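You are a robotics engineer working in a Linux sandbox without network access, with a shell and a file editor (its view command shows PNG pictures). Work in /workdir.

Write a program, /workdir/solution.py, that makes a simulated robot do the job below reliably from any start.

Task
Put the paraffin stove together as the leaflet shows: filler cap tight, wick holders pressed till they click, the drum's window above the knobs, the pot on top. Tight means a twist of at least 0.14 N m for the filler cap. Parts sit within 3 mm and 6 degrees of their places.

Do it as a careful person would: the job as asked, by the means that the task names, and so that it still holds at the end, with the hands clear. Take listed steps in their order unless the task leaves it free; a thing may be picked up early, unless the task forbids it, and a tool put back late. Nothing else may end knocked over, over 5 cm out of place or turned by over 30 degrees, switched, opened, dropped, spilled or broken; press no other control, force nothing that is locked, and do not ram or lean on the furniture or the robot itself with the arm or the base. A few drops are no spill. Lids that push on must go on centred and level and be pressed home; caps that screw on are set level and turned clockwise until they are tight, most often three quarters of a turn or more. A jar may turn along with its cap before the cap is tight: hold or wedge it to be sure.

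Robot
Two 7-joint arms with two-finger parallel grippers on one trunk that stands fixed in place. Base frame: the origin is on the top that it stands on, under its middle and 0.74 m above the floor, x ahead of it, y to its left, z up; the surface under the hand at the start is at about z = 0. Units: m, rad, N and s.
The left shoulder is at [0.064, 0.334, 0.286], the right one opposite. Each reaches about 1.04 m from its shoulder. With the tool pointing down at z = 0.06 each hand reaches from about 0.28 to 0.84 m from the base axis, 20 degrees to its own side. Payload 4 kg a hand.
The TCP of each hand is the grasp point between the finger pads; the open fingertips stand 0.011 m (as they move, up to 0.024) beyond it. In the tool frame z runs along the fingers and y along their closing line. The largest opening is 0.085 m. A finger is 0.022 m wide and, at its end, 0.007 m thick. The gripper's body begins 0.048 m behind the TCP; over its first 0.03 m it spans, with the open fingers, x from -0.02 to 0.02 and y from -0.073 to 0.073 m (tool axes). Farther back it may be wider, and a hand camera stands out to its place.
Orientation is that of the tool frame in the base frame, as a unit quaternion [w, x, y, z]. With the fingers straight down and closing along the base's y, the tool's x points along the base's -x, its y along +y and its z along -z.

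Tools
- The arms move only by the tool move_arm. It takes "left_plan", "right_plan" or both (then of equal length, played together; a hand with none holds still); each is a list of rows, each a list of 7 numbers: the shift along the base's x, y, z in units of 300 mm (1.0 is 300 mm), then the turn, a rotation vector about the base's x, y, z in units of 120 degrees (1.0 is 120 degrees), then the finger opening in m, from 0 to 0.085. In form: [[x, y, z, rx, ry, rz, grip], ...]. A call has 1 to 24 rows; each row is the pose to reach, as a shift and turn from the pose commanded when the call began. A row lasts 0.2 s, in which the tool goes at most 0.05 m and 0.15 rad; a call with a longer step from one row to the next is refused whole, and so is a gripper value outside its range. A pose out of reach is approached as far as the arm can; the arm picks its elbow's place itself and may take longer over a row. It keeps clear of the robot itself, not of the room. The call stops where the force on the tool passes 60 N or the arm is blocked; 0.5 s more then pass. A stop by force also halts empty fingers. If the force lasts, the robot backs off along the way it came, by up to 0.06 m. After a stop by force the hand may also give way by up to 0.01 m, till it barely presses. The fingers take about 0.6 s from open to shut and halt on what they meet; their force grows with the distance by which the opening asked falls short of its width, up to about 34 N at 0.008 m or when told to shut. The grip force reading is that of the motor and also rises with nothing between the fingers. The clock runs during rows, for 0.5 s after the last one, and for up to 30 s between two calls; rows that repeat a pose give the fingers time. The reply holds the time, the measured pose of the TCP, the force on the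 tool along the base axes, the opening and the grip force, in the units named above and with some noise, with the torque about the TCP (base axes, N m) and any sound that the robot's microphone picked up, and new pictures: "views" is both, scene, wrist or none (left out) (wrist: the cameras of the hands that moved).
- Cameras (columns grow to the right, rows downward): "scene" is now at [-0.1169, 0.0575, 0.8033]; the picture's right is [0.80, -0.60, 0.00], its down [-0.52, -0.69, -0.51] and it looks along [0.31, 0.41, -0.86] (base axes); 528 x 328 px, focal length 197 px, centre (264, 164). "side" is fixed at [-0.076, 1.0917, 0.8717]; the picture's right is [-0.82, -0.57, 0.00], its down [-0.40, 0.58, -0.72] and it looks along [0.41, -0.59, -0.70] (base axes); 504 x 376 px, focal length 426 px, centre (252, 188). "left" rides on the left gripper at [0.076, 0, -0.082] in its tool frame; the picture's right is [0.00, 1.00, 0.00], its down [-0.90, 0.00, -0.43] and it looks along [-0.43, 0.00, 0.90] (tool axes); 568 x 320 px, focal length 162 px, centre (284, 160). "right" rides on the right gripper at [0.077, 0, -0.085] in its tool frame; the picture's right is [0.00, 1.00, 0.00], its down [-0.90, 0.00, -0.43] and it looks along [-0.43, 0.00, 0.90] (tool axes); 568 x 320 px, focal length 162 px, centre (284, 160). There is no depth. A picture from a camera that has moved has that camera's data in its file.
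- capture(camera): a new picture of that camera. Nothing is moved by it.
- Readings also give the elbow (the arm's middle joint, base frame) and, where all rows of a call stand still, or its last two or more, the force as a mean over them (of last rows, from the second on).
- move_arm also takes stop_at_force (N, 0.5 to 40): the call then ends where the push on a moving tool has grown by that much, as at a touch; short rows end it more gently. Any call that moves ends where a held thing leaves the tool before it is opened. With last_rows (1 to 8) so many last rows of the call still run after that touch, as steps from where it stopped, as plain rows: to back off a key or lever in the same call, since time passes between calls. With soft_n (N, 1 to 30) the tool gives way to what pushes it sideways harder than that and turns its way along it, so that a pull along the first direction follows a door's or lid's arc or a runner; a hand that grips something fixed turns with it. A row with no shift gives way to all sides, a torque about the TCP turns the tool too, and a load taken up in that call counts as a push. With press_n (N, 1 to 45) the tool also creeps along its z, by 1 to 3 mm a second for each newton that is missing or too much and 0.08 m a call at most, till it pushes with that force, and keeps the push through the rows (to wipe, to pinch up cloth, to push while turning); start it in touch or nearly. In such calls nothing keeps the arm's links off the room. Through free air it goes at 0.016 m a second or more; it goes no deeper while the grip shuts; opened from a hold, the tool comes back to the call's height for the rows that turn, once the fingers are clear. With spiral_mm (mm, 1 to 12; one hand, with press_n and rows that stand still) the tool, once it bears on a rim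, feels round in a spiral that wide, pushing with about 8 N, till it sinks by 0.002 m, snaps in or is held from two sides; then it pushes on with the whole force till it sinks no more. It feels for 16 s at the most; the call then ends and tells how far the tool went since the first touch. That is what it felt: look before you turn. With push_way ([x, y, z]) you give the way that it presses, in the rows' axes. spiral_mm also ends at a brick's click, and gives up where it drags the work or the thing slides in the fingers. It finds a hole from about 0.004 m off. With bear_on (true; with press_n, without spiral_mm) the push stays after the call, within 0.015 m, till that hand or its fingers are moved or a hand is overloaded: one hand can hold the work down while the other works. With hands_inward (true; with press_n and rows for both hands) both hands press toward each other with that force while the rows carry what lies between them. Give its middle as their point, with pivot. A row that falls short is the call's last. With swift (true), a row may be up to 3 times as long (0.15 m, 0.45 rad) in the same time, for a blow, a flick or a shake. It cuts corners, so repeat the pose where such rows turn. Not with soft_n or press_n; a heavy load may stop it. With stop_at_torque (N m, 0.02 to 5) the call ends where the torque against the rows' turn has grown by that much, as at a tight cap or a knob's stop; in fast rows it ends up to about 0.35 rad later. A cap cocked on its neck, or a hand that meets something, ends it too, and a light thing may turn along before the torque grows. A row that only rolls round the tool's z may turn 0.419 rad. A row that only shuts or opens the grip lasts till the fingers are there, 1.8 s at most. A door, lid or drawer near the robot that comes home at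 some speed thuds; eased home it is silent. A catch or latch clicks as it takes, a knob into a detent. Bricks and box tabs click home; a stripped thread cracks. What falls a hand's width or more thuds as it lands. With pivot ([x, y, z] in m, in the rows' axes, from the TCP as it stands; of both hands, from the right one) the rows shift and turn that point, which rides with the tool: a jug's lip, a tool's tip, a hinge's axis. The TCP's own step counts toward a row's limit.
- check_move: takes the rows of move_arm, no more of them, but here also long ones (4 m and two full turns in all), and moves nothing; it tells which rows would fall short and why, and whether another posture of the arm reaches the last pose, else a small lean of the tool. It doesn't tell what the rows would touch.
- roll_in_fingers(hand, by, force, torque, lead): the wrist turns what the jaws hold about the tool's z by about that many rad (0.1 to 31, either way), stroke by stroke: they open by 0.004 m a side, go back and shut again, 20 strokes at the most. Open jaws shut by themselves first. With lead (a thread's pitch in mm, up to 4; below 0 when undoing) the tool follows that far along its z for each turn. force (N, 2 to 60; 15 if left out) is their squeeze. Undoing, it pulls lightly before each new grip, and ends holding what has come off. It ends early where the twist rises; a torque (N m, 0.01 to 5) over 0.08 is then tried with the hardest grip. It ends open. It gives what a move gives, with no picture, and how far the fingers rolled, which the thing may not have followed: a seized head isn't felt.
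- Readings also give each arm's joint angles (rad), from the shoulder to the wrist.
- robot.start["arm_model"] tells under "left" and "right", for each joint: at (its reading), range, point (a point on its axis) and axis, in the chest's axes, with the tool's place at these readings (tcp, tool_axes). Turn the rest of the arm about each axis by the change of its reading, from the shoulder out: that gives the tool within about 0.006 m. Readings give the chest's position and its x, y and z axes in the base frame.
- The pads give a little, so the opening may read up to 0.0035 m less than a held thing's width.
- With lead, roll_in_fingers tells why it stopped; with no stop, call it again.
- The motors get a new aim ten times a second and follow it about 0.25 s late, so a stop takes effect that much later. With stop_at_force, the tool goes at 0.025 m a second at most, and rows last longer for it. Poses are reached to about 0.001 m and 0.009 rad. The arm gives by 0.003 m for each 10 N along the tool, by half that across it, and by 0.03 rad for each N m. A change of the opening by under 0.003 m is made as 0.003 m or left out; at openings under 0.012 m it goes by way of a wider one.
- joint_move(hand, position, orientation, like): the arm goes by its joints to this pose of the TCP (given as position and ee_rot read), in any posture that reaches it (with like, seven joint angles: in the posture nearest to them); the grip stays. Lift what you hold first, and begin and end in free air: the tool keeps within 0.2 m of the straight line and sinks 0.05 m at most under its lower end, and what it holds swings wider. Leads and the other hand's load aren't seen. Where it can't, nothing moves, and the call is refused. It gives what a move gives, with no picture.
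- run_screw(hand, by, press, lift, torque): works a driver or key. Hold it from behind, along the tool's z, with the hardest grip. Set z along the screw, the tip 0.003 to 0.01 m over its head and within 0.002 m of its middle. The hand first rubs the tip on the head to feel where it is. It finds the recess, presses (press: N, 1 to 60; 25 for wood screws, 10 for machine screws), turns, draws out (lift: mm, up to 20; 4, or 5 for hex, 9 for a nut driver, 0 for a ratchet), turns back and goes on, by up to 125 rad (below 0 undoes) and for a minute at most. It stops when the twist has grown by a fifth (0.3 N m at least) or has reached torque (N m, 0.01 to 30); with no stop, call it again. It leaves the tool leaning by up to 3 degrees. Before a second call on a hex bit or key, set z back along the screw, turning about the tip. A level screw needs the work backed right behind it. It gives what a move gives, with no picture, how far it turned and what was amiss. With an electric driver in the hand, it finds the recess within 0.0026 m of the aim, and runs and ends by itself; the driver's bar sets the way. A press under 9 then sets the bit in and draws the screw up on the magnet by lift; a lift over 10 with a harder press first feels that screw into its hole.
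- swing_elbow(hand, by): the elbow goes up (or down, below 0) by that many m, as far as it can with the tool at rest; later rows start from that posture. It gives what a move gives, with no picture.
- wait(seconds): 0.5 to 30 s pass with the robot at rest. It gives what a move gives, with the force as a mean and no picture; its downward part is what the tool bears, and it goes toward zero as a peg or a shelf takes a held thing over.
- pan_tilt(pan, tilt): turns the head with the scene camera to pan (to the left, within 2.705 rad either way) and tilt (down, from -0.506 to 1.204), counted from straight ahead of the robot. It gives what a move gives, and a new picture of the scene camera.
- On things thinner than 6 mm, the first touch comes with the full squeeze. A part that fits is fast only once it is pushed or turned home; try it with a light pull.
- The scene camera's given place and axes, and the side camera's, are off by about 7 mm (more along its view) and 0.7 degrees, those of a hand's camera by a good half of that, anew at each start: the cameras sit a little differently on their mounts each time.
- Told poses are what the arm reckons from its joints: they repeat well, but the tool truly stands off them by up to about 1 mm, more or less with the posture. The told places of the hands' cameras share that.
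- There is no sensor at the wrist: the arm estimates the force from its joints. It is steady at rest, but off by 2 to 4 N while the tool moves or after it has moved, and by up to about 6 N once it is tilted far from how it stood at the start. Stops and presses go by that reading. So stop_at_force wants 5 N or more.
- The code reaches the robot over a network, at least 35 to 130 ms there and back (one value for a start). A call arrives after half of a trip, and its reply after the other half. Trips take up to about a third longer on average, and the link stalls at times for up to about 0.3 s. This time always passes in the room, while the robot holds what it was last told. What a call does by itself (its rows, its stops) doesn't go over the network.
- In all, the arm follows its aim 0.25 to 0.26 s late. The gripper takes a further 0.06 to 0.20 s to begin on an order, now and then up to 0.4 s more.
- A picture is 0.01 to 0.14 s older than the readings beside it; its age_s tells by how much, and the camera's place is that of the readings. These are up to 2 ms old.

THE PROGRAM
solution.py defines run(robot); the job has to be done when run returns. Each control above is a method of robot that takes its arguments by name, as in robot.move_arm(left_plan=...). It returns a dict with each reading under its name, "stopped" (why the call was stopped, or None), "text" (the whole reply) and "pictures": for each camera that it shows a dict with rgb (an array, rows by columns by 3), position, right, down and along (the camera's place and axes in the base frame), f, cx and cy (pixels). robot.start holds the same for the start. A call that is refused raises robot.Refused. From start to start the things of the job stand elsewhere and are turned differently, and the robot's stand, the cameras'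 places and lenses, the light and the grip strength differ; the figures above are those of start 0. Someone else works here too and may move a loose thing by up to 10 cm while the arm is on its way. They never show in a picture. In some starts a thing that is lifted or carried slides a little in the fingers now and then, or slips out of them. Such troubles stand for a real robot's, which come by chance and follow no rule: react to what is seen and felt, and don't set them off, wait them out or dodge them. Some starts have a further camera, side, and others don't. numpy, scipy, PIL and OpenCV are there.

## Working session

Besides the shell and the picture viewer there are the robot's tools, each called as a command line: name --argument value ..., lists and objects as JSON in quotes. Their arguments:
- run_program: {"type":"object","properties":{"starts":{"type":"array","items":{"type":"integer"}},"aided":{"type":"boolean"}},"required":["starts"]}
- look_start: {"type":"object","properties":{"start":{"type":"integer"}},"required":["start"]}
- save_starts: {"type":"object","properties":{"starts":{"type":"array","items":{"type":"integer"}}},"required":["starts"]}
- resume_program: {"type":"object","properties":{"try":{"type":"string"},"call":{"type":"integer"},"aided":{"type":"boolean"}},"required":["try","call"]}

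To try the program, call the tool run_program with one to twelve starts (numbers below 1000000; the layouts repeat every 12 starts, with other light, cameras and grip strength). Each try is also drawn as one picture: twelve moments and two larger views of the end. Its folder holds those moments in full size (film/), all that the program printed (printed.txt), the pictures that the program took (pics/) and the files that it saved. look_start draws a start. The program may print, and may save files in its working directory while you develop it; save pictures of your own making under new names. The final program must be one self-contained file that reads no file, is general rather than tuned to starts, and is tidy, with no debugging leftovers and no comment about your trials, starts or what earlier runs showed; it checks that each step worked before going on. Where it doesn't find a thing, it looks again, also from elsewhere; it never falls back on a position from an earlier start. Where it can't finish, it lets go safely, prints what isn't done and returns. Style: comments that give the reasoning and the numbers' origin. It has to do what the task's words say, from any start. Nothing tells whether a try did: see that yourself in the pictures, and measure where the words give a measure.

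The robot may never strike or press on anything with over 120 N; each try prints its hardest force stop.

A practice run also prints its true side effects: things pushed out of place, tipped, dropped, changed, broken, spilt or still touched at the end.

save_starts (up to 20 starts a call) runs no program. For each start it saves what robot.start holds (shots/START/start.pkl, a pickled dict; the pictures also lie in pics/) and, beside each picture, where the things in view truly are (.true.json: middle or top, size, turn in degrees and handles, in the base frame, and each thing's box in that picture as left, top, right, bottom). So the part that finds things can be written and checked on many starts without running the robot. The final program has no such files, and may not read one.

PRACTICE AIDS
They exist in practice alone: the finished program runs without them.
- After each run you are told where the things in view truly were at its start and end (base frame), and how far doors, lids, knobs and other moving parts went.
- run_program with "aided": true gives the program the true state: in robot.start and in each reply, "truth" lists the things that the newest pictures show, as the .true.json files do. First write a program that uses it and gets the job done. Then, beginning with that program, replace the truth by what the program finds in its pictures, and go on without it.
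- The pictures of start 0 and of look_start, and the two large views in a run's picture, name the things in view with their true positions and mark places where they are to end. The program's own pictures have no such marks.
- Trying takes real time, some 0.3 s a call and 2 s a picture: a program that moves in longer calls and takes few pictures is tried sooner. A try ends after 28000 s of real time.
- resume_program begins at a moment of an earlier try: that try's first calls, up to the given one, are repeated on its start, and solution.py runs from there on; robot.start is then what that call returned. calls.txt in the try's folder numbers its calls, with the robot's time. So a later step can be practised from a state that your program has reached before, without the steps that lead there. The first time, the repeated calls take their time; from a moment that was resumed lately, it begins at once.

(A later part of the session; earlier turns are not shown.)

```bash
        """Goes through the poses; returns why it was stopped, if it was.  Notices a lost load."""
        self.order = self.order if gap is None else gap
        poses = list(poses)
        while poses:
            turns = np.cumsum([norm(turn_of(b @ inv(a))) for a, b in zip([self.pose] + poses, poses)])
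            n = max(1, min(24 - rest, int(np.sum(turns < 2.8))))      # a row's turn must stay under half a turn
            chunk, poses = poses[:n], poses[n:]
            self.read(self.call("move_arm", **{self.name + "_plan": self.rows(chunk + chunk[-1:] * rest)}, **options))
            log_move(self, chunk[-1], options)  #DEV
            if self.held and self.gap < 0.5 * GRIPS[self.held.kind].width:
                part, self.held = self.held, None
                part.attach(None)
                raise Trouble(f"the {part.kind} slipped out of the fingers")
            if self.reply["stopped"] or poses and norm(self.pose[:3, 3] - chunk[-1][:3, 3]) > 0.008:
                return self.reply["stopped"] or "the arm fell short"
        return None

    def grip(self, gap):
        self.move([self.pose], gap, rest=0)

    def shift(self, goal, gap=None, step=0.04):
        """Goes straight to a pose.  A second go takes out what the joints' friction left."""
        self.move(line(self.pose, goal, step), gap)
        if 0.0007 < norm(self.pose[:3, 3] - goal[:3, 3]) < 0.008:
            self.move([goal])
        if norm(self.pose[:3, 3] - goal[:3, 3]) > 0.008:
            raise Trouble(f"the {self.name} hand did not get where it was sent")

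    def lower(self, goal):
        """Goes gently toward a pose till it touches; returns the height left.

        The force reading wanders by up to 6 N in motion, so a touch is 12 N.
        """
        self.move(line(self.pose, goal, 0.005), stop_at_force=12)
        return self.pose[2, 3] - goal[2, 3]


# ---------------------------------------------------------------- planning

class Room:
    """The things, what else stands on the table, and what poses and ways cost among them."""

    CELL, CORNER, SIZE = 0.01, np.array([-0.5, -1.2, 0.0]), (181, 241, 41)
    TALLEST = 0.30      # what is not seen to be free counts as a little taller than the leaflet

    def __init__(self, hands):
        self.hands, self.things, self.failures = hands, [], []
        self.heights = np.full(self.SIZE[:2], self.TALLEST)
        self.cells = grid(*map(np.arange, self.SIZE[:2]), [0]).reshape(*self.SIZE[:2], 3) * self.CELL + self.CORNER
        self.carve([])

    def carve(self, views):
        """Lowers the height map wherever a picture shows table or tray behind it."""
        for view in views:
            ground = np.maximum(view.colour("table"), view.colour("tray"))
            ground = cv2.morphologyEx(ground, cv2.MORPH_CLOSE, np.ones((3, 3)))
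            # Small patches are drawings on the leaflet; the erosion allows for the camera's error.
            _, labels, stats, _ = cv2.connectedComponentsWithStats(cv2.erode(ground, np.ones((5, 5))).astype(np.uint8))
            ground = ((labels > 0) & (stats[labels, cv2.CC_STAT_AREA] > 2500)).astype(np.float32)
            for z in np.arange(0, self.TALLEST, 0.02):
                free = sample(ground, view.project(self.cells + z * UP)) > 0.5
                self.heights[free] = np.minimum(self.heights[free], z)
        for thing in self.things:       # these have their own models, and will move
            if thing.parent is None:
                at_foot = apply(inv(thing.pose), self.cells + (thing.place[2] + 0.004) * UP)
                self.heights[(thing.shape.distance(at_foot) < 0.05) | (norm(at_foot, axis=-1) < 0.07)] = 0
        solid = np.arange(self.SIZE[2]) * self.CELL < self.heights[..., None] - 0.015
        self.gaps = distance_transform_edt(~solid).astype(np.float32) * self.CELL - self.CELL

    def posts(self, hand):
        """The robot's own parts that this hand must keep off, as (end, end, radius)."""
        posts = [(np.zeros(3), 0.9 * UP, 0.04)]
        for h in self.hands:
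            posts.append((h.shoulder * [1, 1, 0], h.shoulder, 0.055))
            if h is not hand:
                elbow, wrist = h.posture(h.pose)[:2]
                posts += [(h.shoulder, elbow, 0.08), (elbow, wrist, 0.08), (wrist, h.pose[:3, 3], 0.12)]
        return posts

    def clearance(self, hand, poses, own, skip=None):
        """For each tool pose, the least distance of its points `own` from anything but `skip`."""
        points = np.einsum("nij,pj->npi", poses[:, :3, :3], own) + poses[:, None, :3, 3]
        index = np.clip(np.round((points - self.CORNER) / self.CELL).astype(int), 0, np.array(self.SIZE) - 1)
        gaps = np.minimum(self.gaps[index[..., 0], index[..., 1], index[..., 2]], points[..., 2] - 0.002)
        for thing in self.things:
            if thing is not skip and not isinstance(thing.parent, Hand):
                local = apply(inv(thing.pose), points)
                near = norm(local - thing.shape.height / 2 * UP, axis=-1) < thing.shape.radius + 0.08
                gaps[near] = np.minimum(gaps[near], thing.shape.distance(local[near]))
        elbow, wrist = hand.posture(poses)[:2]
        forearm = elbow[:, None] + np.linspace(0, 1, 5)[:, None] * (wrist - elbow)[:, None]
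        least = gaps.min(1)
        for a, b, radius in self.posts(hand):
            for some, girth in ((points[:, ::2], 0.0), (forearm, 0.045)):
                t = np.clip((some - a) @ (b - a) / ((b - a) @ (b - a)), 0, 1)
                least = np.minimum(least, norm(some - a - t[..., None] * (b - a), axis=-1).min(1) - radius - girth)
        return least

    def cost(self, hand, poses, gap, lift=0.0, want=0.012, skip=None):
        """What tool poses cost that are reached from `lift` above; over about 12 they are no good."""
        flat = poses.reshape(-1, 4, 4)
        cost = np.maximum(hand.strain(flat), hand.strain(raised(flat, lift)))
        for name, T in self.failures:       # what failed is tried again only for want of anything else
            alike = (norm(flat[:, :3, 3] - T[:3, 3], axis=1) < 0.03) & (norm(flat - T, axis=(1, 2)) < 0.5)
            cost += 4 * alike * (name == hand.name)
        usable = cost < 25
        if usable.any():
            gaps = self.clearance(hand, flat[usable], hand_points(gap), skip)
            cost[usable] += (3.5 * np.maximum(1 - gaps / want, 0)) ** 2 + 30 * (gaps < 0)
        return np.where(usable, cost, cost + 100).reshape(poses.shape[:-2])

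    def route(self, hand, goal, gap):
        """Poses to the goal: up, across and down, as low as is safe, straight or round the shoulder."""
        start, own = hand.pose, hand_points(gap)
        if hand.held:
            own = np.vstack([own, apply(hand.held.local, body_points(hand.held))])
        ends = np.array([start[:3, 3], goal[:3, 3]]) - hand.shoulder
        radii, azimuths = norm(ends[:, :2], axis=1), np.arctan2(ends[:, 1], ends[:, 0])
        # The tool turns the way that keeps the wrist out of its dead zone.
        yaws = [yaw_of(T @ facing(0, 0)) for T in (start, goal)]
        wrists = np.array([hand.posture(T)[1] for T in (start, goal)]) - hand.shoulder
        about = hand.posture(goal)[3] - hand.twist() + np.diff(np.arctan2(wrists[:, 1], wrists[:, 0]))[0]
        turn = about + wrap(yaws[1] - yaws[0] - about)
        lean = turn_of(upright((0, 0, 0), -turn) @ goal @ inv(start))
        best = None
        for cruise in (0, 0.14, 0.17, 0.20, 0.24, 0.28, 0.32, 0.36, 0.41):
            first, last = (raised(T, max(cruise - T[2, 3], 0)) for T in (start, goal))
            climb = first[2, 3] - start[2, 3] + last[2, 3] - goal[2, 3]
            if cruise and not climb or best and best[0] < 6 * climb:
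                continue
            for bow in (0, 1):
                way = np.hypot(np.ptp(radii), radii.max() * np.ptp(azimuths)) if bow else norm(np.diff(ends, axis=0))
                across = []
                for t in eased(max(np.hypot(way, last[2, 3] - first[2, 3]) / 0.04, (abs(turn) + norm(lean)) / 0.125)):
                    place = first[:3, 3] + t * (last[:3, 3] - first[:3, 3])
                    if bow:
                        place[:2] = (hand.shoulder + radii @ [1 - t, t] * radial(azimuths @ [1 - t, t]))[:2]
                    across.append(upright(place, t * turn) @ pose(turn=t * lean) @ pose(turn=turn_of(start)))
                poses = np.array([first] + across)
                strain = np.maximum(hand.strain(poses).max() - hand.strain(np.array([start, goal])).max(), 0)
                gaps = self.clearance(hand, poses, own).min()
                cost = strain + (3.5 * max(1 - gaps / 0.03, 0)) ** 2 + 50 * (gaps < 0.003) + 6 * climb + 0.3 * bow
                if best is None or cost < best[0]:
                    legs = [line(a, b) if norm(a - b) > 1e-6 else [] for a, b in ((start, first), (last, goal))]
                    best = cost, legs[0] + across + legs[1]
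                    info = cruise, bow, round(float(gaps), 3), round(float(strain), 1), round(turn, 2)  #DEV
        log("route", hand.name, round(float(best[0]), 1), info, quiet=best[0] < 4)  #DEV
        if best[0] > 50:
            raise Trouble(f"there is no free way for the {hand.name} hand")
        return best[1]

    def go(self, hand, goal, gap=None):
        stopped = hand.move(self.route(hand, goal, hand.gap if gap is None else max(gap, hand.gap)), gap)
        if stopped or norm(hand.pose[:3, 3] - goal[:3, 3]) > 0.01 or norm(turn_of(hand.pose @ inv(goal))) > 0.08:
            self.failures.append((hand.name, goal))
            raise Trouble(f"the {hand.name} hand did not get where it was sent ({stopped or 'it fell short'})")

    def lookout(self, hand, target, distance, way=-UP, twist=None):
        """The cost and the tool pose from which the camera best sees a target along a way."""
        poses = np.array([facing(yaw, lean) for lean in rad(np.arange(-50, 41, 10)) for yaw in YAWS])
        # The target is to lie 19 degrees above the picture's middle, clear of the fingers.
        ray = poses[:, :3, :3] @ hand.mount[:3, :3] @ [0, -0.33, 0.944]
        poses[:, :3, 3] = target - distance * ray - poses[:, :3, :3] @ hand.mount[:3, 3]
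        cost = self.cost(hand, poses, OPEN, want=0.035) + (np.arccos(np.clip(ray @ way, -1, 1)) / 0.3) ** 2
        turned = hand.posture(poses)[3] - (hand.twist() if twist is None else twist)
        cost += (0.1 if twist is None else 1.0) * turned ** 2
        return cost.min(), poses[cost.argmin()]
E
cat > src/c_job.py <<'E'


# ---------------------------------------------------------------- the job

class Grip:
    """How a part is taken and seated.

    The grasp point lies `height` over its foot, `aside` of its axis and `lead` beyond the TCP.
    The fingers read `width` on it and come with `opening`.  Its foot meets what it goes on
    at the height `entry` over the table, and is home at `seat`.
    """

    def __init__(self, height, lead, width, opening, entry, seat, aside=0.0):
        self.height, self.lead, self.width, self.opening = height, lead, width, opening
        self.entry, self.seat, self.aside = entry, seat, aside

    def poses(self, leans):
        """Tool poses in the part's frame, by (side and lean, yaw), and each row's lean."""
        rows = [(side, lean) for side in {self.aside, -self.aside} for lean in rad(leans)]
        return np.array([[pose(self.height * UP) @ facing(yaw, lean) @ pose((0, side, -self.lead)) for yaw in YAWS]
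                         for side, lean in rows]), np.array(rows)[:, 1]


GRIPS = {
    "wick holder": Grip(0.022, 0.011, 0.031, 0.055, 0.078, 0.050),
    "filler cap": Grip(0.013, 0.0175, 0.0324, 0.054, 0.072, 0.067),     # it then screws down by 0.005
    "flame cap": Grip(0.040, 0.006, 0.0404, 0.064, 0.086, 0.055),
    "drum": Grip(0.095, 0.010, 0.004, 0.030, 0.0605, 0.050, aside=0.068),       # pinched by its wall
    "grate": Grip(0.014, 0.0125, 0.053, 0.072, 0.160, 0.151),     # by two opposite gaps between its spokes
    "pot": Grip(0.084, 0.010, 0.053, 0.085, 0.173, 0.173),
}
LEANS = [0, -10, -20, -30, -40, 10, 20]
HOVER = 0.065
STEPS = ([("wick holder", tube) for tube in TUBES] + [("filler cap", NECK)] + [("flame cap", tube) for tube in TUBES]
         + [(kind, np.zeros(3)) for kind in ("drum", "grate", "pot")])


class Job:
    def __init__(self, robot):
        self.robot = robot
        self.hands = [Hand(robot, name) for name in ("left", "right")]
        self.room = Room(self.hands)
        self.things = self.room.things
        self.tank, self.hand, self.done = None, None, []

    # ------------------------------------------------ looking

    def park(self, hand):
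        """Out to its own side and over everything on the table."""
        azimuth = -hand.side * rad(60)
        place = hand.shoulder * [1, 1, 0] + 0.33 * radial(azimuth) + 0.36 * UP
        if norm(hand.pose[:3, 3] - place) > 0.02:
            self.room.go(hand, pose(place) @ facing(azimuth + np.pi, 0), OPEN)

    def use(self, hand):
        if self.hand not in (None, hand):
            self.park(self.hand)
        self.hand = hand
        if not hand.calibrated:
            self.calibrate(hand)

    def look(self, target, distance, **wishes):
        """A view of the target from the working hand, by the best pose that the arm gets to."""
        for _ in range(3):
            cost, T = self.room.lookout(self.hand, target, distance, **wishes)
            log("look", np.round(target, 3), distance, round(float(cost), 1), quiet=cost < 6)  #DEV
            if cost > 40:
                break
            try:
                self.room.go(self.hand, T, OPEN)
                return self.hand.view()
            except Trouble:
                self.room.failures.append((self.hand.name, T))
        raise Trouble("the hand can't get to where it would see")

    def head_view(self, pan):
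        return View(self.hands[0].call("pan_tilt", pan=float(pan), tilt=1.0)["pictures"]["scene"])

    def calibrate(self, hand):
        """Finds how the camera really sits on the hand; it is told only to about 0.01 m.

        The tank stands still while the hand turns and sinks over it, so only one
        mount makes all views agree.  If they can't agree, the tank was moved.
        """
        tank, told = self.tank, hand.mount
        marks = np.vstack([0.06 * radial(rad([0, 90, 180, 270])), NECK, [[0, 0, 0.03]]]) + 0.05 * UP
        marks[-1, 2] = top = max(t.place[2] + t.shape.height for t in riders(tank, self.things))
        seen = []

        def misses(x):
            hand.mount, tank.pose = told @ pose(x[:3], x[3:6]), upright((x[6], x[7], 0), x[8])
            return np.hstack([(v.project(apply(tank.pose, marks)) - pixels).ravel() for v, pixels in seen] + [30 * x[:6]])

        for distance, twist in [(0.30, 0.0), (0.28, 1.7), (0.17, 1.7), (0.17, -1.7), (0.28, -1.7)] * 3:
            view = self.look(apply(tank.pose, np.array([0.025, 0, top - 0.02])), distance, twist=twist)
            if not find(tank, self.things, [view], tank.place, 0.2, sink=0.01):
                log("calibrate: tank not found"); show(view, [tank], self.things, "nocal")  #DEV
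                continue
            fit(tank, self.things, [view], [0.004, 0.004, 0.01, 0.02, 0.02, 0.02])
            seen.append((view, view.project(apply(tank.pose, marks))))
            while True:
                result = least_squares(misses, np.r_[np.zeros(6), tank.place[:2], yaw_of(tank.pose)])
                log("calibrate", len(seen), np.round(np.abs(result.fun).max(), 2), np.round(result.x, 4))  #DEV
                if np.abs(misses(result.x)).max() < 2.5 or len(seen) == 1:
                    break
                seen.pop(0)
            if len(seen) == 5:
                views = [v for v, _ in seen]
                fit(tank, self.things, views, [0.004, 0.004, 0, 0, 0, 0.02], hand)
                log("mount", np.round(hand.mount[:3, 3], 4), round(support([tank], self.things, views), 2))  #DEV
                hand.calibrated = True
                self.room.carve(views)
                return
        raise Trouble("the tank does not show clearly, or does not stand still")

    def spot_parts(self, views, near, reach):
        """Adds the parts still unknown that show within reach of a place; large ones first."""
        for kind in ("drum", "grate", "pot", "wick holder", "flame cap", "filler cap"):
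            while sum(t.kind == kind for t in self.things) < sum(k == kind for k, _ in STEPS):
                part = Thing(kind, upright(near))
                if not find(part, self.things + [part], views, near, reach):
                    break
                self.things.append(part)
                log("found", kind, np.round(part.place, 3), round(support([part], self.things, views), 2))  #DEV
        self.room.carve(views)

    def survey(self):
        """Finds the tank with the head, then the parts with a hand: on the trays, else round the tank."""
        views = [View(p, next((h for h in self.hands if h.name == name), None))
                 for name, p in self.robot.start["pictures"].items()]
        self.room.carve(views)
        for hand in self.hands:
            self.park(hand)
        views += [self.head_view(pan) for pan in (-0.7, 0.7)]
        if not len(colour_peaks("teal", 0.05, 0.18, views, 1)):
            views += [self.head_view(pan) for pan in (1.5, 0, -1.5)]
        self.room.carve(views)
        for place in colour_peaks("teal", 0.05, 0.18, views, 3):
            self.tank = Thing("tank", upright(place * [1, 1, 0]))
            self.things[:] = [self.tank]
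            try:
                self.use(min(self.hands, key=lambda h: self.room.lookout(h, place, 0.3)[0]
                             + norm(h.shoulder - place)))
                break
            except Trouble as trouble:
                print("At a teal patch:", trouble)
        else:
            raise Trouble("the tank was not found")
        spots = list(colour_peaks("tray", 0.0, 0.28, views, 2))
        log("trays", np.round(spots, 2))  #DEV
        for spot in spots + list(apply(self.tank.pose, 0.35 * radial(rad([0, 180, 60, 120, 240, 300])))):
            if len(self.things) <= len(STEPS):
                try:
                    self.spot_parts([self.look(spot, 0.3, twist=twist) for twist in (-0.9, 0.9)], spot, 0.27)
                except Trouble as trouble:
                    print("While looking for the parts:", trouble)
        show_map(self)  #DEV

    def track(self, thing, view):
        """Measures a standing thing anew, and whatever else the view shows to have been moved."""
        for other in sorted(self.things, key=lambda t: t is not thing):
            if other.parent is not None:
                continue
            before = other.pose
            if other is not thing:
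                middle = apply(other.pose, other.shape.height * UP + 0.02 * radial(rad([0, 120, 240])))
                if norm(view.eye - other.place) > 0.3 or not view.shows(middle, self.things).all():
                    continue
                if plausible(other, self.things, [view], 0.3):
                    continue
            settle(other, self.things, [view], rad(4))
            if not plausible(other, self.things, [view]):
                if other is thing: show(view, riders(other, self.things), self.things, "lost")  #DEV
                other.pose = before
                # A loose thing is moved by 0.1 m at most.
                if not find(other, self.things, [view], other.place, 0.13) and other is thing:
                    return False
            if other is thing or norm(other.pose - before) > 1e-9: log("track", other.kind, np.round(other.place, 4), "moved", np.round(1000 * (other.place - before[:3, 3]), 1), round(support(riders(other, self.things), self.things, [view]), 2), truth_error(other))  #DEV
        show(view, [t for t in self.things if t is thing or t.parent is not None], self.things, thing.kind)  #DEV
        return True

    def seek(self, thing):
        """Looks for a thing that is not where it was: from over that place, then from round it."""
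        place = thing.place * [1, 1, 0]
        for offset in [np.zeros(3)] + list(0.17 * radial(rad(np.arange(0, 360, 60)))):
            try:
                views = [self.look(place + offset, 0.3, twist=twist) for twist in (-0.9, 0.9)]
            except Trouble:
                continue
            if find(thing, self.things, views[1:] if thing is self.tank else views, place + offset, 0.25):
                return
        raise Trouble(f"the {thing.kind} was not found")

    def find_window(self, drum, first_side):
        """Looks at the drum's wall from one side after another till the window shows."""
        for side in first_side + rad([0, 70, -70, 140, -140]):
            try:
                view = self.look(drum.place + 0.06 * UP, 0.24, way=unit(-radial(side) - UP))
            except Trouble:
                continue
            if drum.parent is None:
                self.track(drum, view)
            if read_window(drum, self.things, [view]):
                show(view, [drum], self.things, "window"); log("window", round(np.degrees(yaw_of(drum.pose)), 1), truth_error(drum))  #DEV
                return view
        raise Trouble("the drum's window was not seen")

    def check_hold(self, view):
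        """Measures how the held part sits in the fingers, since it may sag or slide."""
        part = self.hand.held
        kept = part.local
        options = [(support([part], self.things, [view]) + 0.05, kept)]     # a change has to earn its place
        for wide in (False, True):
            if wide:
                if max(score for score, _ in options) > 0.7:
                    break
                part.local = kept
                frame = self.hand.pose @ pose(GRIPS[part.kind].lead * UP)
                moves = grid(span(0.009, 0.0015), [0], span(0.012, 0.0015), [0], span(0.3, 0.05), [0])
                search(part, self.things, [view], moves, frame)
            fit(part, self.things, [view], [0.003] * 3 + [0.06, 0.06, 0.02 * (part.kind in PERIOD)])
            options.append((support([part], self.things, [view]) - 0.08 * wide, part.local))
        part.local = max(options, key=lambda option: option[0])[1]
        log("hold", [round(float(s), 2) for s, _ in options], np.round(1000 * (part.local - kept)[:3, 3], 1), np.round(np.degrees(turn_of(part.local @ inv(kept))), 1), truth_error(part))  #DEV

    # ------------------------------------------------ taking

    def seat(self, kind, where):
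        """The pose in which a part is home, centred on what it goes over."""
        local = pose(where + GRIPS[kind].seat * UP)
        under = {"flame cap": "wick holder", "grate": "drum", "pot": "grate"}.get(kind)
        for rider in self.done:
            if rider.kind == under and norm(rider.local[:2, 3] - where[:2]) < 0.01:
                # Nothing centres the pot: it goes midway between the grate's middle and the tank's.
                local[:2, 3] = rider.local[:2, 3] / (2 if kind == "pot" else 1)
        return self.tank.pose @ local

    def plan(self, part, seat):
        """The cheapest (cost, hand, tool pose in the part's frame) to take a part and put it on its seat."""
        grip, period = GRIPS[part.kind], PERIOD.get(part.kind, rad(10))
        grasps, leans = grip.poses(LEANS)
        barred = 1e3 * (np.abs(wrap(YAWS[:, None] - YAWS, period)) > 0.01)      # the turn that the part may get
        if part.kind == "grate":
            barred += 1e3 * (np.abs(wrap(YAWS, period)) > 0.01)
        options = []
        for hand in self.hands:
            take, put = part.pose @ grasps, seat @ grasps
            cost = (self.room.cost(hand, take, grip.opening, HOVER)[:, :, None]
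                    + self.room.cost(hand, put, grip.width + 0.012, HOVER + 0.02, skip=part)[:, None, :]
                    + 0.15 * np.abs(hand.posture(take)[3][:, :, None] - hand.posture(put)[3][:, None, :])
                    + (leans[:, None, None] / rad(18)) ** 2 + barred + 1.5 * (hand is not self.hand))
            row, yaw, _ = np.unravel_index(cost.argmin(), cost.shape)
            options.append((cost.min(), hand, grasps[row, yaw]))
            log("  plan", part.kind, hand.name, round(float(cost.min()), 1), "lean", round(np.degrees(leans[row])), "twist", np.round([hand.posture(take[row, yaw])[3], hand.posture(put[row, _])[3]], 1), quiet=True)  #DEV
        return min(options, key=lambda option: option[0])

    def approach(self, part, where):
        """Brings a hand over the part, once that is seen to stand still; returns the grasp."""
        grasp = planned_at = None
        for _ in range(8):
            if grasp is None or norm(part.place - planned_at) > 0.01:
                cost, hand, grasp = self.plan(part, self.seat(part.kind, where))
                log("plan", part.kind, hand.name, round(float(cost), 1), "lean", round(np.degrees(np.arccos(-grasp[2, 2]))))  #DEV
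                if cost > 45:
                    raise Trouble(f"neither hand can take the {part.kind} to its place")
                self.use(hand)
                planned_at = part.place
                self.room.go(hand, raised(part.pose @ grasp, HOVER), GRIPS[part.kind].opening)
            else:
                hand.shift(raised(part.pose @ grasp, HOVER))
            before = part.place
            if not self.track(part, hand.view()):
                self.seek(part)
                grasp = None
            if norm(part.place - before) > 0.012 and part.kind == "drum":
                self.find_window(part, yaw_of(part.pose) - np.pi / 2)
                grasp = None
            if grasp is not None and norm(part.place - before) < 0.0025:
                return grasp
        raise Trouble(f"the {part.kind} does not stand still")

    def take(self, part, where):
        grip = GRIPS[part.kind]
        grasp = self.approach(part, where)
        hand, goal = self.hand, part.pose @ grasp
        try:
            if not hand.reaches(goal):
                raise Trouble(f"the arm can't get down to the {part.kind}")
            hand.move(line(hand.pose, raised(goal, 0.035)))
            if hand.lower(goal) > 0.003 and hand.lower(goal) > 0.003:
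                raise Trouble(f"the fingers met something on their way to the {part.kind}")
            hand.grip(0.0)
            if abs(hand.gap - grip.width) > min(0.004, grip.width / 2):
                raise Trouble(f"the fingers shut to {hand.gap:.4f} m, which is not the {part.kind}'s width")
        except Trouble:
            self.room.failures.append((hand.name, goal))
            hand.grip(grip.opening)
            hand.shift(raised(hand.pose, HOVER))
            raise
        # The fingers centre the part; it still stands level, so two numbers fix it in the hand.
        view = hand.view()
        fit(part, self.things, [view], [0.002, 0.002, 0, 0, 0, 0.02 * (part.kind in PERIOD)])
        show(view, [part], self.things, "shut"); log("shut", hand.gap, round(support([part], self.things, [view]), 2), truth_error(part))  #DEV
        part.attach(hand)
        hand.held = part
        hand.move(line(hand.pose, raised(hand.pose, HOVER), 0.025))

    # ------------------------------------------------ seating

    def aim(self, part, where):
        """Carries the held part to just over its seat; returns the tool pose at which it is home."""
        hand, grip = self.hand, GRIPS[part.kind]
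        top = max(t.place[2] + t.shape.height for t in riders(self.tank, self.things))
        high = (grip.entry + 0.04 if part.kind == "filler cap" else top + 0.03) - grip.seat
        low = grip.entry + 0.006 - grip.seat
        turns = np.array([upright((0, 0, 0), a) for a in np.arange(0, 6.28, PERIOD.get(part.kind, rad(10)))])
        turn, height = None, high
        for _ in range(10):
            goals = self.seat(part.kind, where) @ turns @ inv(part.local)
            if turn is None:
                cost = (self.room.cost(hand, goals, grip.width + 0.012, high)
                        + 0.15 * np.abs(hand.posture(goals)[3] - hand.twist()))
                turn = cost.argmin()
                log("put", round(float(cost.min()), 1), "twist", round(float(hand.posture(goals[turn])[3]), 1))  #DEV
                if cost.min() > 30:
                    raise Trouble(f"the {part.kind} can't be seated as it is held")
                self.room.go(hand, raised(goals[turn], high))
            else:
                hand.shift(raised(goals[turn], height))
            view = hand.view()
            self.check_hold(view)
            if not self.track(self.tank, view):
                hand.shift(raised(goals[turn], high + 0.08))
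                if not self.track(self.tank, hand.view()):
                    raise Trouble("the tank is not where it was")
                turn, height = None, high
                continue
            goal = self.seat(part.kind, where) @ turns[turn] @ inv(part.local)
            change = norm(apply(goal, part.local[:3, 3]) - apply(goals[turn], part.local[:3, 3]))
            if change > 0.004:      # something moved: rise, and wait till it stands still
                if height == low:
                    hand.shift(raised(hand.pose, high - low))
                turn, height = (None if change > 0.015 else turn), high
            elif height == high:
                height = low
                if not hand.reaches(goal):
                    self.room.failures.append((hand.name, goal))
                    turn, height = None, high
            else:
                if norm((goal - hand.pose)[:2, 3]) > 0.0006:
                    hand.shift(raised(goal, low))
                return goal
        raise Trouble(f"the {part.kind} could not be brought over its seat")

    def click_home(self):
        """Presses a held wick holder, harder each time, till it clicks; that takes a little over 20 N."""
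        hand = self.hand
        for force in (28, 34, 42):
            hand.move([hand.pose], rest=14, press_n=force, push_way=[0, 0, -1])
            if "snap" in str(hand.reply.get("heard")):
                return True
        return False

    def put(self, part, where, feel):
        """Seats the held part and lets go; with `feel` it feels round for the way in if it meets a rim."""
        hand, grip = self.hand, GRIPS[part.kind]
        goal = self.aim(part, where)
        # A holder is in once it is 4 mm down its tube; the rest go all the way by themselves.
        allowed = grip.entry - grip.seat - 0.004 if part.kind == "wick holder" else 0.003
        left = hand.lower(raised(goal, -0.008)) - 0.008
        if left > allowed:
            left = hand.lower(raised(goal, -0.008)) - 0.008
        if left > allowed and feel and part.kind != "pot":
            hand.move([hand.pose], press_n=12, push_way=[0, 0, -1], spiral_mm=4)
            left = hand.pose[2, 3] - goal[2, 3]
        log("down", part.kind, "left %.1f" % (1000 * left), "off", np.round(1000 * (hand.pose - goal)[:2, 3], 1))  #DEV
        clicked = part.kind != "wick holder" or left <= allowed and self.click_home()
        if left > allowed or not clicked:
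            hand.shift(raised(hand.pose, grip.entry - grip.seat + 0.02))
            raise Trouble(f"the {part.kind} did not go home")
        self.let_go()
        part.pose = upright([*part.place[:2], grip.seat], yaw_of(part.pose))
        part.attach(self.tank)

    def let_go(self):
        hand = self.hand
        part, hand.held = hand.held, None
        part.attach(None)
        hand.grip(min(GRIPS[part.kind].width + 0.016, OPEN))
        hand.shift(raised(hand.pose, HOVER))

    def inspect(self, part, where):
        """Measures a part on the stove; it has to be well within the task's 3 mm and 6 degrees."""
        view = self.find_window(part, yaw_of(self.tank.pose) - np.pi / 2) if part.kind == "drum" else self.hand.view()
        part.attach(None)
        fit(self.tank, self.things, [view], [0.002, 0.002, 0, 0, 0, 0.01])
        fit(part, self.things, [view], [0.002] * 3 + [0.02, 0.02, 0.02 * (part.kind in PERIOD)])
        off = inv(self.seat(part.kind, where)) @ part.pose
        turned = abs(wrap(yaw_of(off), PERIOD[part.kind])) if part.kind in PERIOD else 0
        log("inspect", part.kind, np.round(1000 * off[:3, 3], 1), "tilt %.1f turn %.1f" % (np.degrees(tilt_of(off)), np.degrees(turned)), round(support([part], self.things, [view]), 2), truth_error(part))  #DEV
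        show(view, [part] + riders(self.tank, self.things), self.things, "inspect")  #DEV
        if not plausible(part, self.things, [view], 0.35):
            raise Trouble(f"the {part.kind} is not seen on its seat")
        if norm(off[:2, 3]) > 0.0026 or abs(off[2, 3]) > 0.004 or max(tilt_of(off), turned) > rad(4):
            raise Trouble(f"the {part.kind} sits {1000 * norm(off[:3, 3]):.1f} mm off its seat")
        part.pose = upright([*part.place[:2], GRIPS[part.kind].seat], yaw_of(part.pose))
        fit(part, self.things, [view], [0.002, 0.002, 0, 0, 0, 0.02 * (part.kind in PERIOD)])
        part.attach(self.tank)

    def plan_stroke(self, cap):
        """The hand, its pose in the cap's frame and the clockwise turn of the best screwing stroke."""
        grasps, leans = GRIPS[cap.kind].poses(LEANS)
        options = []
        for hand in self.hands:
            cost = self.room.cost(hand, cap.pose @ grasps, 0.048, HOVER)
            for steps in (3, 6, 9, 12):
                worst = np.max([np.roll(cost, k, axis=1) for k in range(steps + 1)], axis=0)
                total = worst + (leans[:, None] / rad(15)) ** 2 + 24 / steps + 1.5 * (hand is not self.hand)
                row, yaw = np.unravel_index(total.argmin(), total.shape)
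                options.append((total.min(), hand, grasps[row, yaw], steps * YAWS[1]))
        cost, hand, grasp, sweep = min(options, key=lambda option: option[0])
        log("stroke", hand.name, round(float(cost), 1), "lean", round(np.degrees(np.arccos(-grasp[2, 2]))), round(np.degrees(sweep)))  #DEV
        if cost > 40:
            raise Trouble("neither hand can turn the filler cap")
        return hand, grasp, sweep

    def tighten(self, cap):
        hand, grasp, sweep = self.plan_stroke(cap)
        self.use(hand)
        self.room.go(hand, raised(cap.pose @ grasp, HOVER), 0.05)
        self.track(self.tank, hand.view())
        turned = 0.0
        for stroke in range(int(rad(1080) / sweep)):
            axis = raised(cap.pose, -min(0.005, 0.002 * turned / (2 * np.pi)))
            arc = [axis @ upright((0, 0, -0.002 * a / (2 * np.pi)), -a) @ grasp for a in sweep * np.r_[0, eased(sweep / 0.12)]]
            if stroke == 0:
                hand.shift(raised(arc[0], 0.02))
            hand.shift(arc[0])
            hand.grip(0.0)
            t0 = hand.torque
            stopped = hand.move(arc[1:], stop_at_torque=0.3)
            t1 = hand.torque
            ws = []
            for _ in range(3):
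                hand.read(hand.call("wait", seconds=0.5)); ws.append(hand.torque)
            log("  turn", stopped and stopped[:60], t0, t1, ws, hand.reply[hand.name + "_contact_force"])
            done = -yaw_of(hand.pose @ inv(arc[0]))
            turned += done
            hand.grip(0.048)
            ws = [hand.torque]
            for _ in range(2):
                hand.read(hand.call("wait", seconds=0.5)); ws.append(hand.torque)
            back = [axis @ upright((0, 0, 0), -a) @ grasp for a in done * (1 - eased(done / 0.12))]
            hand.move(back)
            view = hand.view()
            fit(self.tank, self.things, [view], [0.002, 0.002, 0, 0, 0, 0.01])
            log("  open", ws, "turned", round(np.degrees(turned)), truth_error(cap), truth_error(self.tank))
            if stopped and turned > 10 and stroke and last: break
            last = stopped
        cap.pose = upright([*cap.place[:2], 0.062])
        hand.shift(raised(hand.pose, HOVER))

    # ------------------------------------------------ the whole

    def mount(self, kind, where):
        free = [t for t in self.things if t.kind == kind and t not in self.done]
        if not free:
            raise Trouble(f"no {kind} was found")
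        part = min(free, key=lambda t: self.plan(t, self.seat(kind, where))[0])
        if kind == "drum":
            self.use(self.plan(part, self.seat(kind, where))[1])
            away = self.hand.shoulder - part.place
            self.find_window(part, np.arctan2(away[1], away[0]))
        for attempt in range(5):
            try:
                if not self.hand.held:
                    self.take(part, where)
                self.put(part, where, feel=attempt > 0)
                self.inspect(part, where)
                break
            except Trouble as trouble:
                print(f"Trying again: {trouble}.")
                show(self.hand.view(), [part], self.things, "trouble"); log("  ", truth_error(part))  #DEV
        else:
            raise Trouble(f"the {kind} could not be seated")
        if kind == "filler cap":
            self.tighten(part)
        self.done.append(part)
        self.room.failures.clear()


def run(robot):
    robot = Spy(robot)  #DEV
    job = Job(robot)
    try:
        job.survey()
        for kind, where in STEPS:
            job.mount(kind, where)
        print("The stove is together.")
    except Trouble as trouble:
        print(f"Stopped: {trouble}. Not done:", ", ".join(kind for kind, _ in STEPS[len(job.done):]))
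    for hand in job.hands:
        job.park(hand)
    dev_end(job)  #DEV
E
cat > src/d_dev.py <<'E'


# ---------------------------------------------------------------- DEV ONLY
import pickle, time, os
DEV = dict(t=0, truth=[], n=0, ims=[], t0=time.time(), calls=0)
np.set_printoptions(suppress=True, linewidth=200, legacy="1.25")
def log(*a, quiet=False):
    s = "%6.1f c%d " % (DEV["t"], DEV["calls"]) + " ".join(map(str, a))
    open("log.txt", "a").write(("~" if quiet else " ") + s + "\n")
class Spy:
    def __init__(s, r): s.r, s.start, s.Refused = r, r.start, r.Refused
    def __getattr__(s, name):
        def f(**k):
            DEV["calls"] += 1
            rep = getattr(s.r, name)(**k)
            DEV["t"] = rep.get("time", DEV["t"])
            if rep.get("truth"): DEV["truth"] = rep["truth"]
            if rep.get("heard"): log("HEARD", rep["heard"])
            if name == "check_move" and "in reach" not in rep["text"]: log("CHECK", rep["text"][:300].replace("\n", "; "))
            return rep
        return f
def log_move(h, goal, options):
    r = h.reply; e = 1000 * (h.pose - goal)[:3, 3]
    odd = bool(r["stopped"]) and "stop_at_force" not in options or (not options and norm(e) > 3)
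    log("move", h.name[0], np.round(h.pose[:3, 3], 3), "err", np.round(e, 1), "F", r[h.name + "_contact_force"], "gap", h.gap, "q", np.round(h.joints, 1), "tw %.1f" % h.posture(h.pose)[3], options or "", (r["stopped"] or "")[:150], quiet=not odd)
def truth_error(t):
    c = apply(t.pose, np.array([0.034, -0.0066, 0.039]) if t.kind == "tank" else t.shape.height / 2 * UP)
    L = [x for x in DEV["truth"] if x["name"].endswith(t.kind)]
    if not L: return ""
    x = min(L, key=lambda x: norm(c - x["centre"]))
    return "TRUE d%s yaw %.1f tilt %s z %s" % (np.round(1000 * (c - x["centre"]), 1), np.degrees(wrap(yaw_of(t.pose) - rad(x["yaw"]), PERIOD.get(t.kind, 1e-9))), x["tilt"], x["foot_top_z"][0])
def show(view, group, things, tag):
    DEV["n"] += 1; s = 2
    im = cv2.resize(np.clip(255 * (view.rgb / 255) ** 0.85, 0, 255).astype(np.uint8)[:, :, ::-1], None, fx=s, fy=s, interpolation=cv2.INTER_CUBIC)
    e = Edges(view, group, things, spacing=3)
    if len(e.points):
        o, g = e.match(2.5)
        for u, a, b in zip(e.pixels, o, g):
            cv2.circle(im, tuple(np.round(((u + 0.5) * s - 0.5) * 16).astype(int)), 12, (0, 0, 255) if abs(a) < 0.9 and b > 7 else (255, 0, 255), -1, cv2.LINE_AA, 4)
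    os.makedirs("o", exist_ok=True)
    name = "o/%03d_%s" % (DEV["n"], tag.replace(" ", ""))
    cv2.imwrite(name + ".jpg", im); log("pic", name, quiet=True)
    pickle.dump(dict(rgb=view.rgb.astype(np.float16), f=view.f, centre=view.centre, base=view.base, mount=view.hand.mount, open=view.open > 0.5, gap=view.hand.gap,
        things=[(t.kind, t.pose, "hand" if isinstance(t.parent, Hand) else t.parent and "tank", t in group) for t in things], truth=DEV["truth"]), open(name + ".pkl", "wb"))
def show_map(job):
    h = job.room.heights; im = cv2.applyColorMap((h / 0.3 * 255).astype(np.uint8), cv2.COLORMAP_VIRIDIS); im = cv2.resize(im, None, fx=3, fy=3, interpolation=0)
    for t in job.things:
        for x, y, _, r, _, _ in t.shape.solids:
            p = (apply(t.pose, np.array([x, y, 0])) - job.room.CORNER) / 0.01 * 3; cv2.circle(im, (int(p[1]), int(p[0])), int(r * 300), (0, 0, 255), 1)
    cv2.imwrite("map.png", im[::-1, ::-1])
def dev_end(job):
    log("END real %.0f s, cpu %.0f s" % (time.time() - DEV["t0"], time.process_time()))
E
cat > build.sh <<'E'
#!/bin/bash
# build.sh dev | final
cd /workdir
if [ "$1" = dev ]; then cat src/a_vision.py src/b_arm.py src/c_job.py src/d_dev.py > solution.py
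else cat src/a_vision.py src/b_arm.py src/c_job.py | grep -v '#DEV$' > solution.py; fi
python3 -m py_compile solution.py && wc -l solution.py
E
chmod +x build.sh; ./build.sh dev
cat > t_plan.py <<'E'
import pickle,json,glob,time,os,sys
os.makedirs('/tmp/w',exist_ok=True)
exec(open('/workdir/solution.py').read())
from lib0 import Kin
class R_: 
    Refused=KeyError
os.chdir('/tmp/w');os.system('rm -f log.txt')
for s in range(12):
    r=R_();r.start=pickle.load(open(f'/workdir/shots/{s}/start.pkl','rb'));j=Job(r)
    if s==0:
        for h in j.hands:
            k=Kin(r.start,h.name)
            for az,yaw,lean,rr in((0,-90,-20,.45),(30,120,-30,.3),(-40,100,20,.6),(0,180,-30,.8),(0,60,-30,.15)):
                p=h.shoulder*[1,1,0]+rr*radial(rad(az))+.05*UP;T=pose(p)@facing(rad(yaw),rad(lean));e,w,b,tw=h.posture(T)
                q,er=k.ik(p,T[:3,:3],[h.side*rad(az),.4,0,1.6,0,1,h.side*tw]);print(h.name,np.round([b,h.side*tw],2),np.round(q[4:],2),round(er,3))
    V=[View(p,next((h for h in j.hands if h.name==n),None)) for n,p in r.start['pictures'].items() if n!='side']
    T={}
    for f in glob.glob(f'/workdir/shots/{s}/pics/*.true.json'):
        d=json.load(open(f))
        for t in (d if isinstance(d,list) else d['things']): T[(t['name'],tuple(t['centre']))]=t
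    for t in T.values():
        for kind in SHAPES:
            if t['name'].endswith(kind):
                P=upright((*t['centre'][:2],t['foot_top_z'][0]),rad(t['yaw']))
                if kind=='tank': P=P@pose((-.034,.0066,0))
                j.things.append(Thing(kind,P))
                if kind=='tank': j.tank=j.things[-1]
    j.room.carve(V);t0=time.time()
    rt=[]
    for h in j.hands:
        az=-h.side*rad(60);g=pose(h.shoulder*[1,1,0]+.33*radial(az)+.36*UP)@facing(az+np.pi,0)
        try: rt.append(len(j.room.route(h,g,OPEN)))
        except Trouble as e: rt.append('X')
        h.pose=g;h.joints=[0]*7
    j.room.heights[:]=0;j.room.heights[0,0]=.1;j.room.carve([])
    j.hand=j.hands[0];o=[]
    for kind,where in STEPS:
        c=[(j.plan(t,j.seat(kind,where)),t) for t in j.things if t.kind==kind and t not in j.done];(cost,h,g),t=min(c,key=lambda x:x[0][0])
        o.append('%s%.0f/%.0f'%(h.name[0],cost,np.degrees(np.arccos(-g[2,2]))));j.hand=h
        t.pose=j.seat(kind,where);t.attach(j.tank);j.done.append(t)
        if kind=='filler cap': h,g,sw=j.plan_stroke(t);o.append('[%s %.0f %.0f]'%(h.name[0],np.degrees(np.arccos(-g[2,2])),np.degrees(sw)))
    print(s,np.round(colour_peaks('teal',.05,.18,V,2)[:,:2],2).tolist(),rt,' '.join(o),'%.0fs'%(time.time()-t0))
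E
python3 t_plan.py
```

```text
1470 solution.py
left [ 0.76 -2.15] [ 0.5   0.76 -2.18] 0.0
left [0.68 2.68] [-0.77  0.69  2.75] 0.0
left [1.52 0.56] [0.2  1.52 0.57] 0.0
left [0.51 0.  ] [-0.01  0.53  0.01] 0.0
left [0.59 3.02] [-0.44  0.6   3.06] 0.0
right [0.76 2.15] [-0.5   0.77  2.2 ] 0.0
right [ 0.68 -2.68] [ 0.79  0.68 -2.76] 0.0
right [ 1.52 -0.56] [-0.19  1.54 -0.56] 0.0
right [ 0.51 -0.  ] [-0.01  0.53  0.01] 0.0
right [ 0.59 -3.02] [ 0.47  0.6  -3.07] 0.0
0 [[0.33, 0.4]] [19, 40] l2/10 l2/10 l6/20 l0/0 [l 0 120] l0/0 l0/0 l1/0 l0/0 l0/0 l0/0 7s
1 [[0.3, 0.44]] [19, 36] l2/10 l2/10 l6/20 l0/10 [l 10 120] l0/0 l0/0 l1/10 l0/0 l0/0 l0/0 8s
2 [[0.27, -0.06]] [36, 19] l2/10 l3/10 l3/10 l2/20 [l 0 120] l0/0 l0/0 l1/10 l0/0 r2/0 r0/0 9s
3 [[0.35, 0.47]] [19, 36] l2/10 l2/10 l4/10 l0/0 [l 0 120] l0/0 l0/0 l0/0 l0/0 l0/0 l0/0 7s
4 [[0.49, 0.01]] [37, 40] l2/10 l2/10 l3/10 l0/10 [l 0 120] l0/0 l0/0 l0/0 r9/30 r4/30 r0/10 12s
5 [[0.31, 0.43]] [19, 36] l2/10 l2/10 l4/0 l0/0 [l 0 120] l0/0 l0/0 l0/0 l0/0 l0/0 l0/0 7s
6 [[0.29, 0.46]] [19, 36] l2/10 l2/10 l6/20 l0/0 [l 0 120] l0/0 l0/0 l0/0 l0/0 l0/0 l0/0 8s
7 [[0.29, -0.04]] [36, 19] l2/10 l3/10 l3/10 l2/20 [l 0 120] l0/0 l0/0 l1/10 l0/0 r2/0 r0/0 9s
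8 [[0.35, 0.43]] [19, 36] l2/10 l2/10 l5/20 l0/0 [l 0 120] l0/0 l0/0 l0/0 l0/0 l0/0 l0/0 8s
9 [[0.32, 0.43]] [19, 36] l2/10 l2/10 l6/20 l0/0 [l 0 120] l0/0 l0/0 l0/0 l0/0 l0/0 l0/0 8s
10 [[0.25, 0.43], [0.58, 0.27]] [19, 36] l2/10 l2/10 l7/20 l1/20 [l 20 90] l0/0 l1/0 l1/10 l0/0 l0/0 l0/0 6s
11 [[0.3, 0.09]] [36, 36] l2/10 l5/10 l2/10 l0/0 [l 0 120] l0/0 l1/10 l0/0 l0/0 l1/20 l0/0 8s
```

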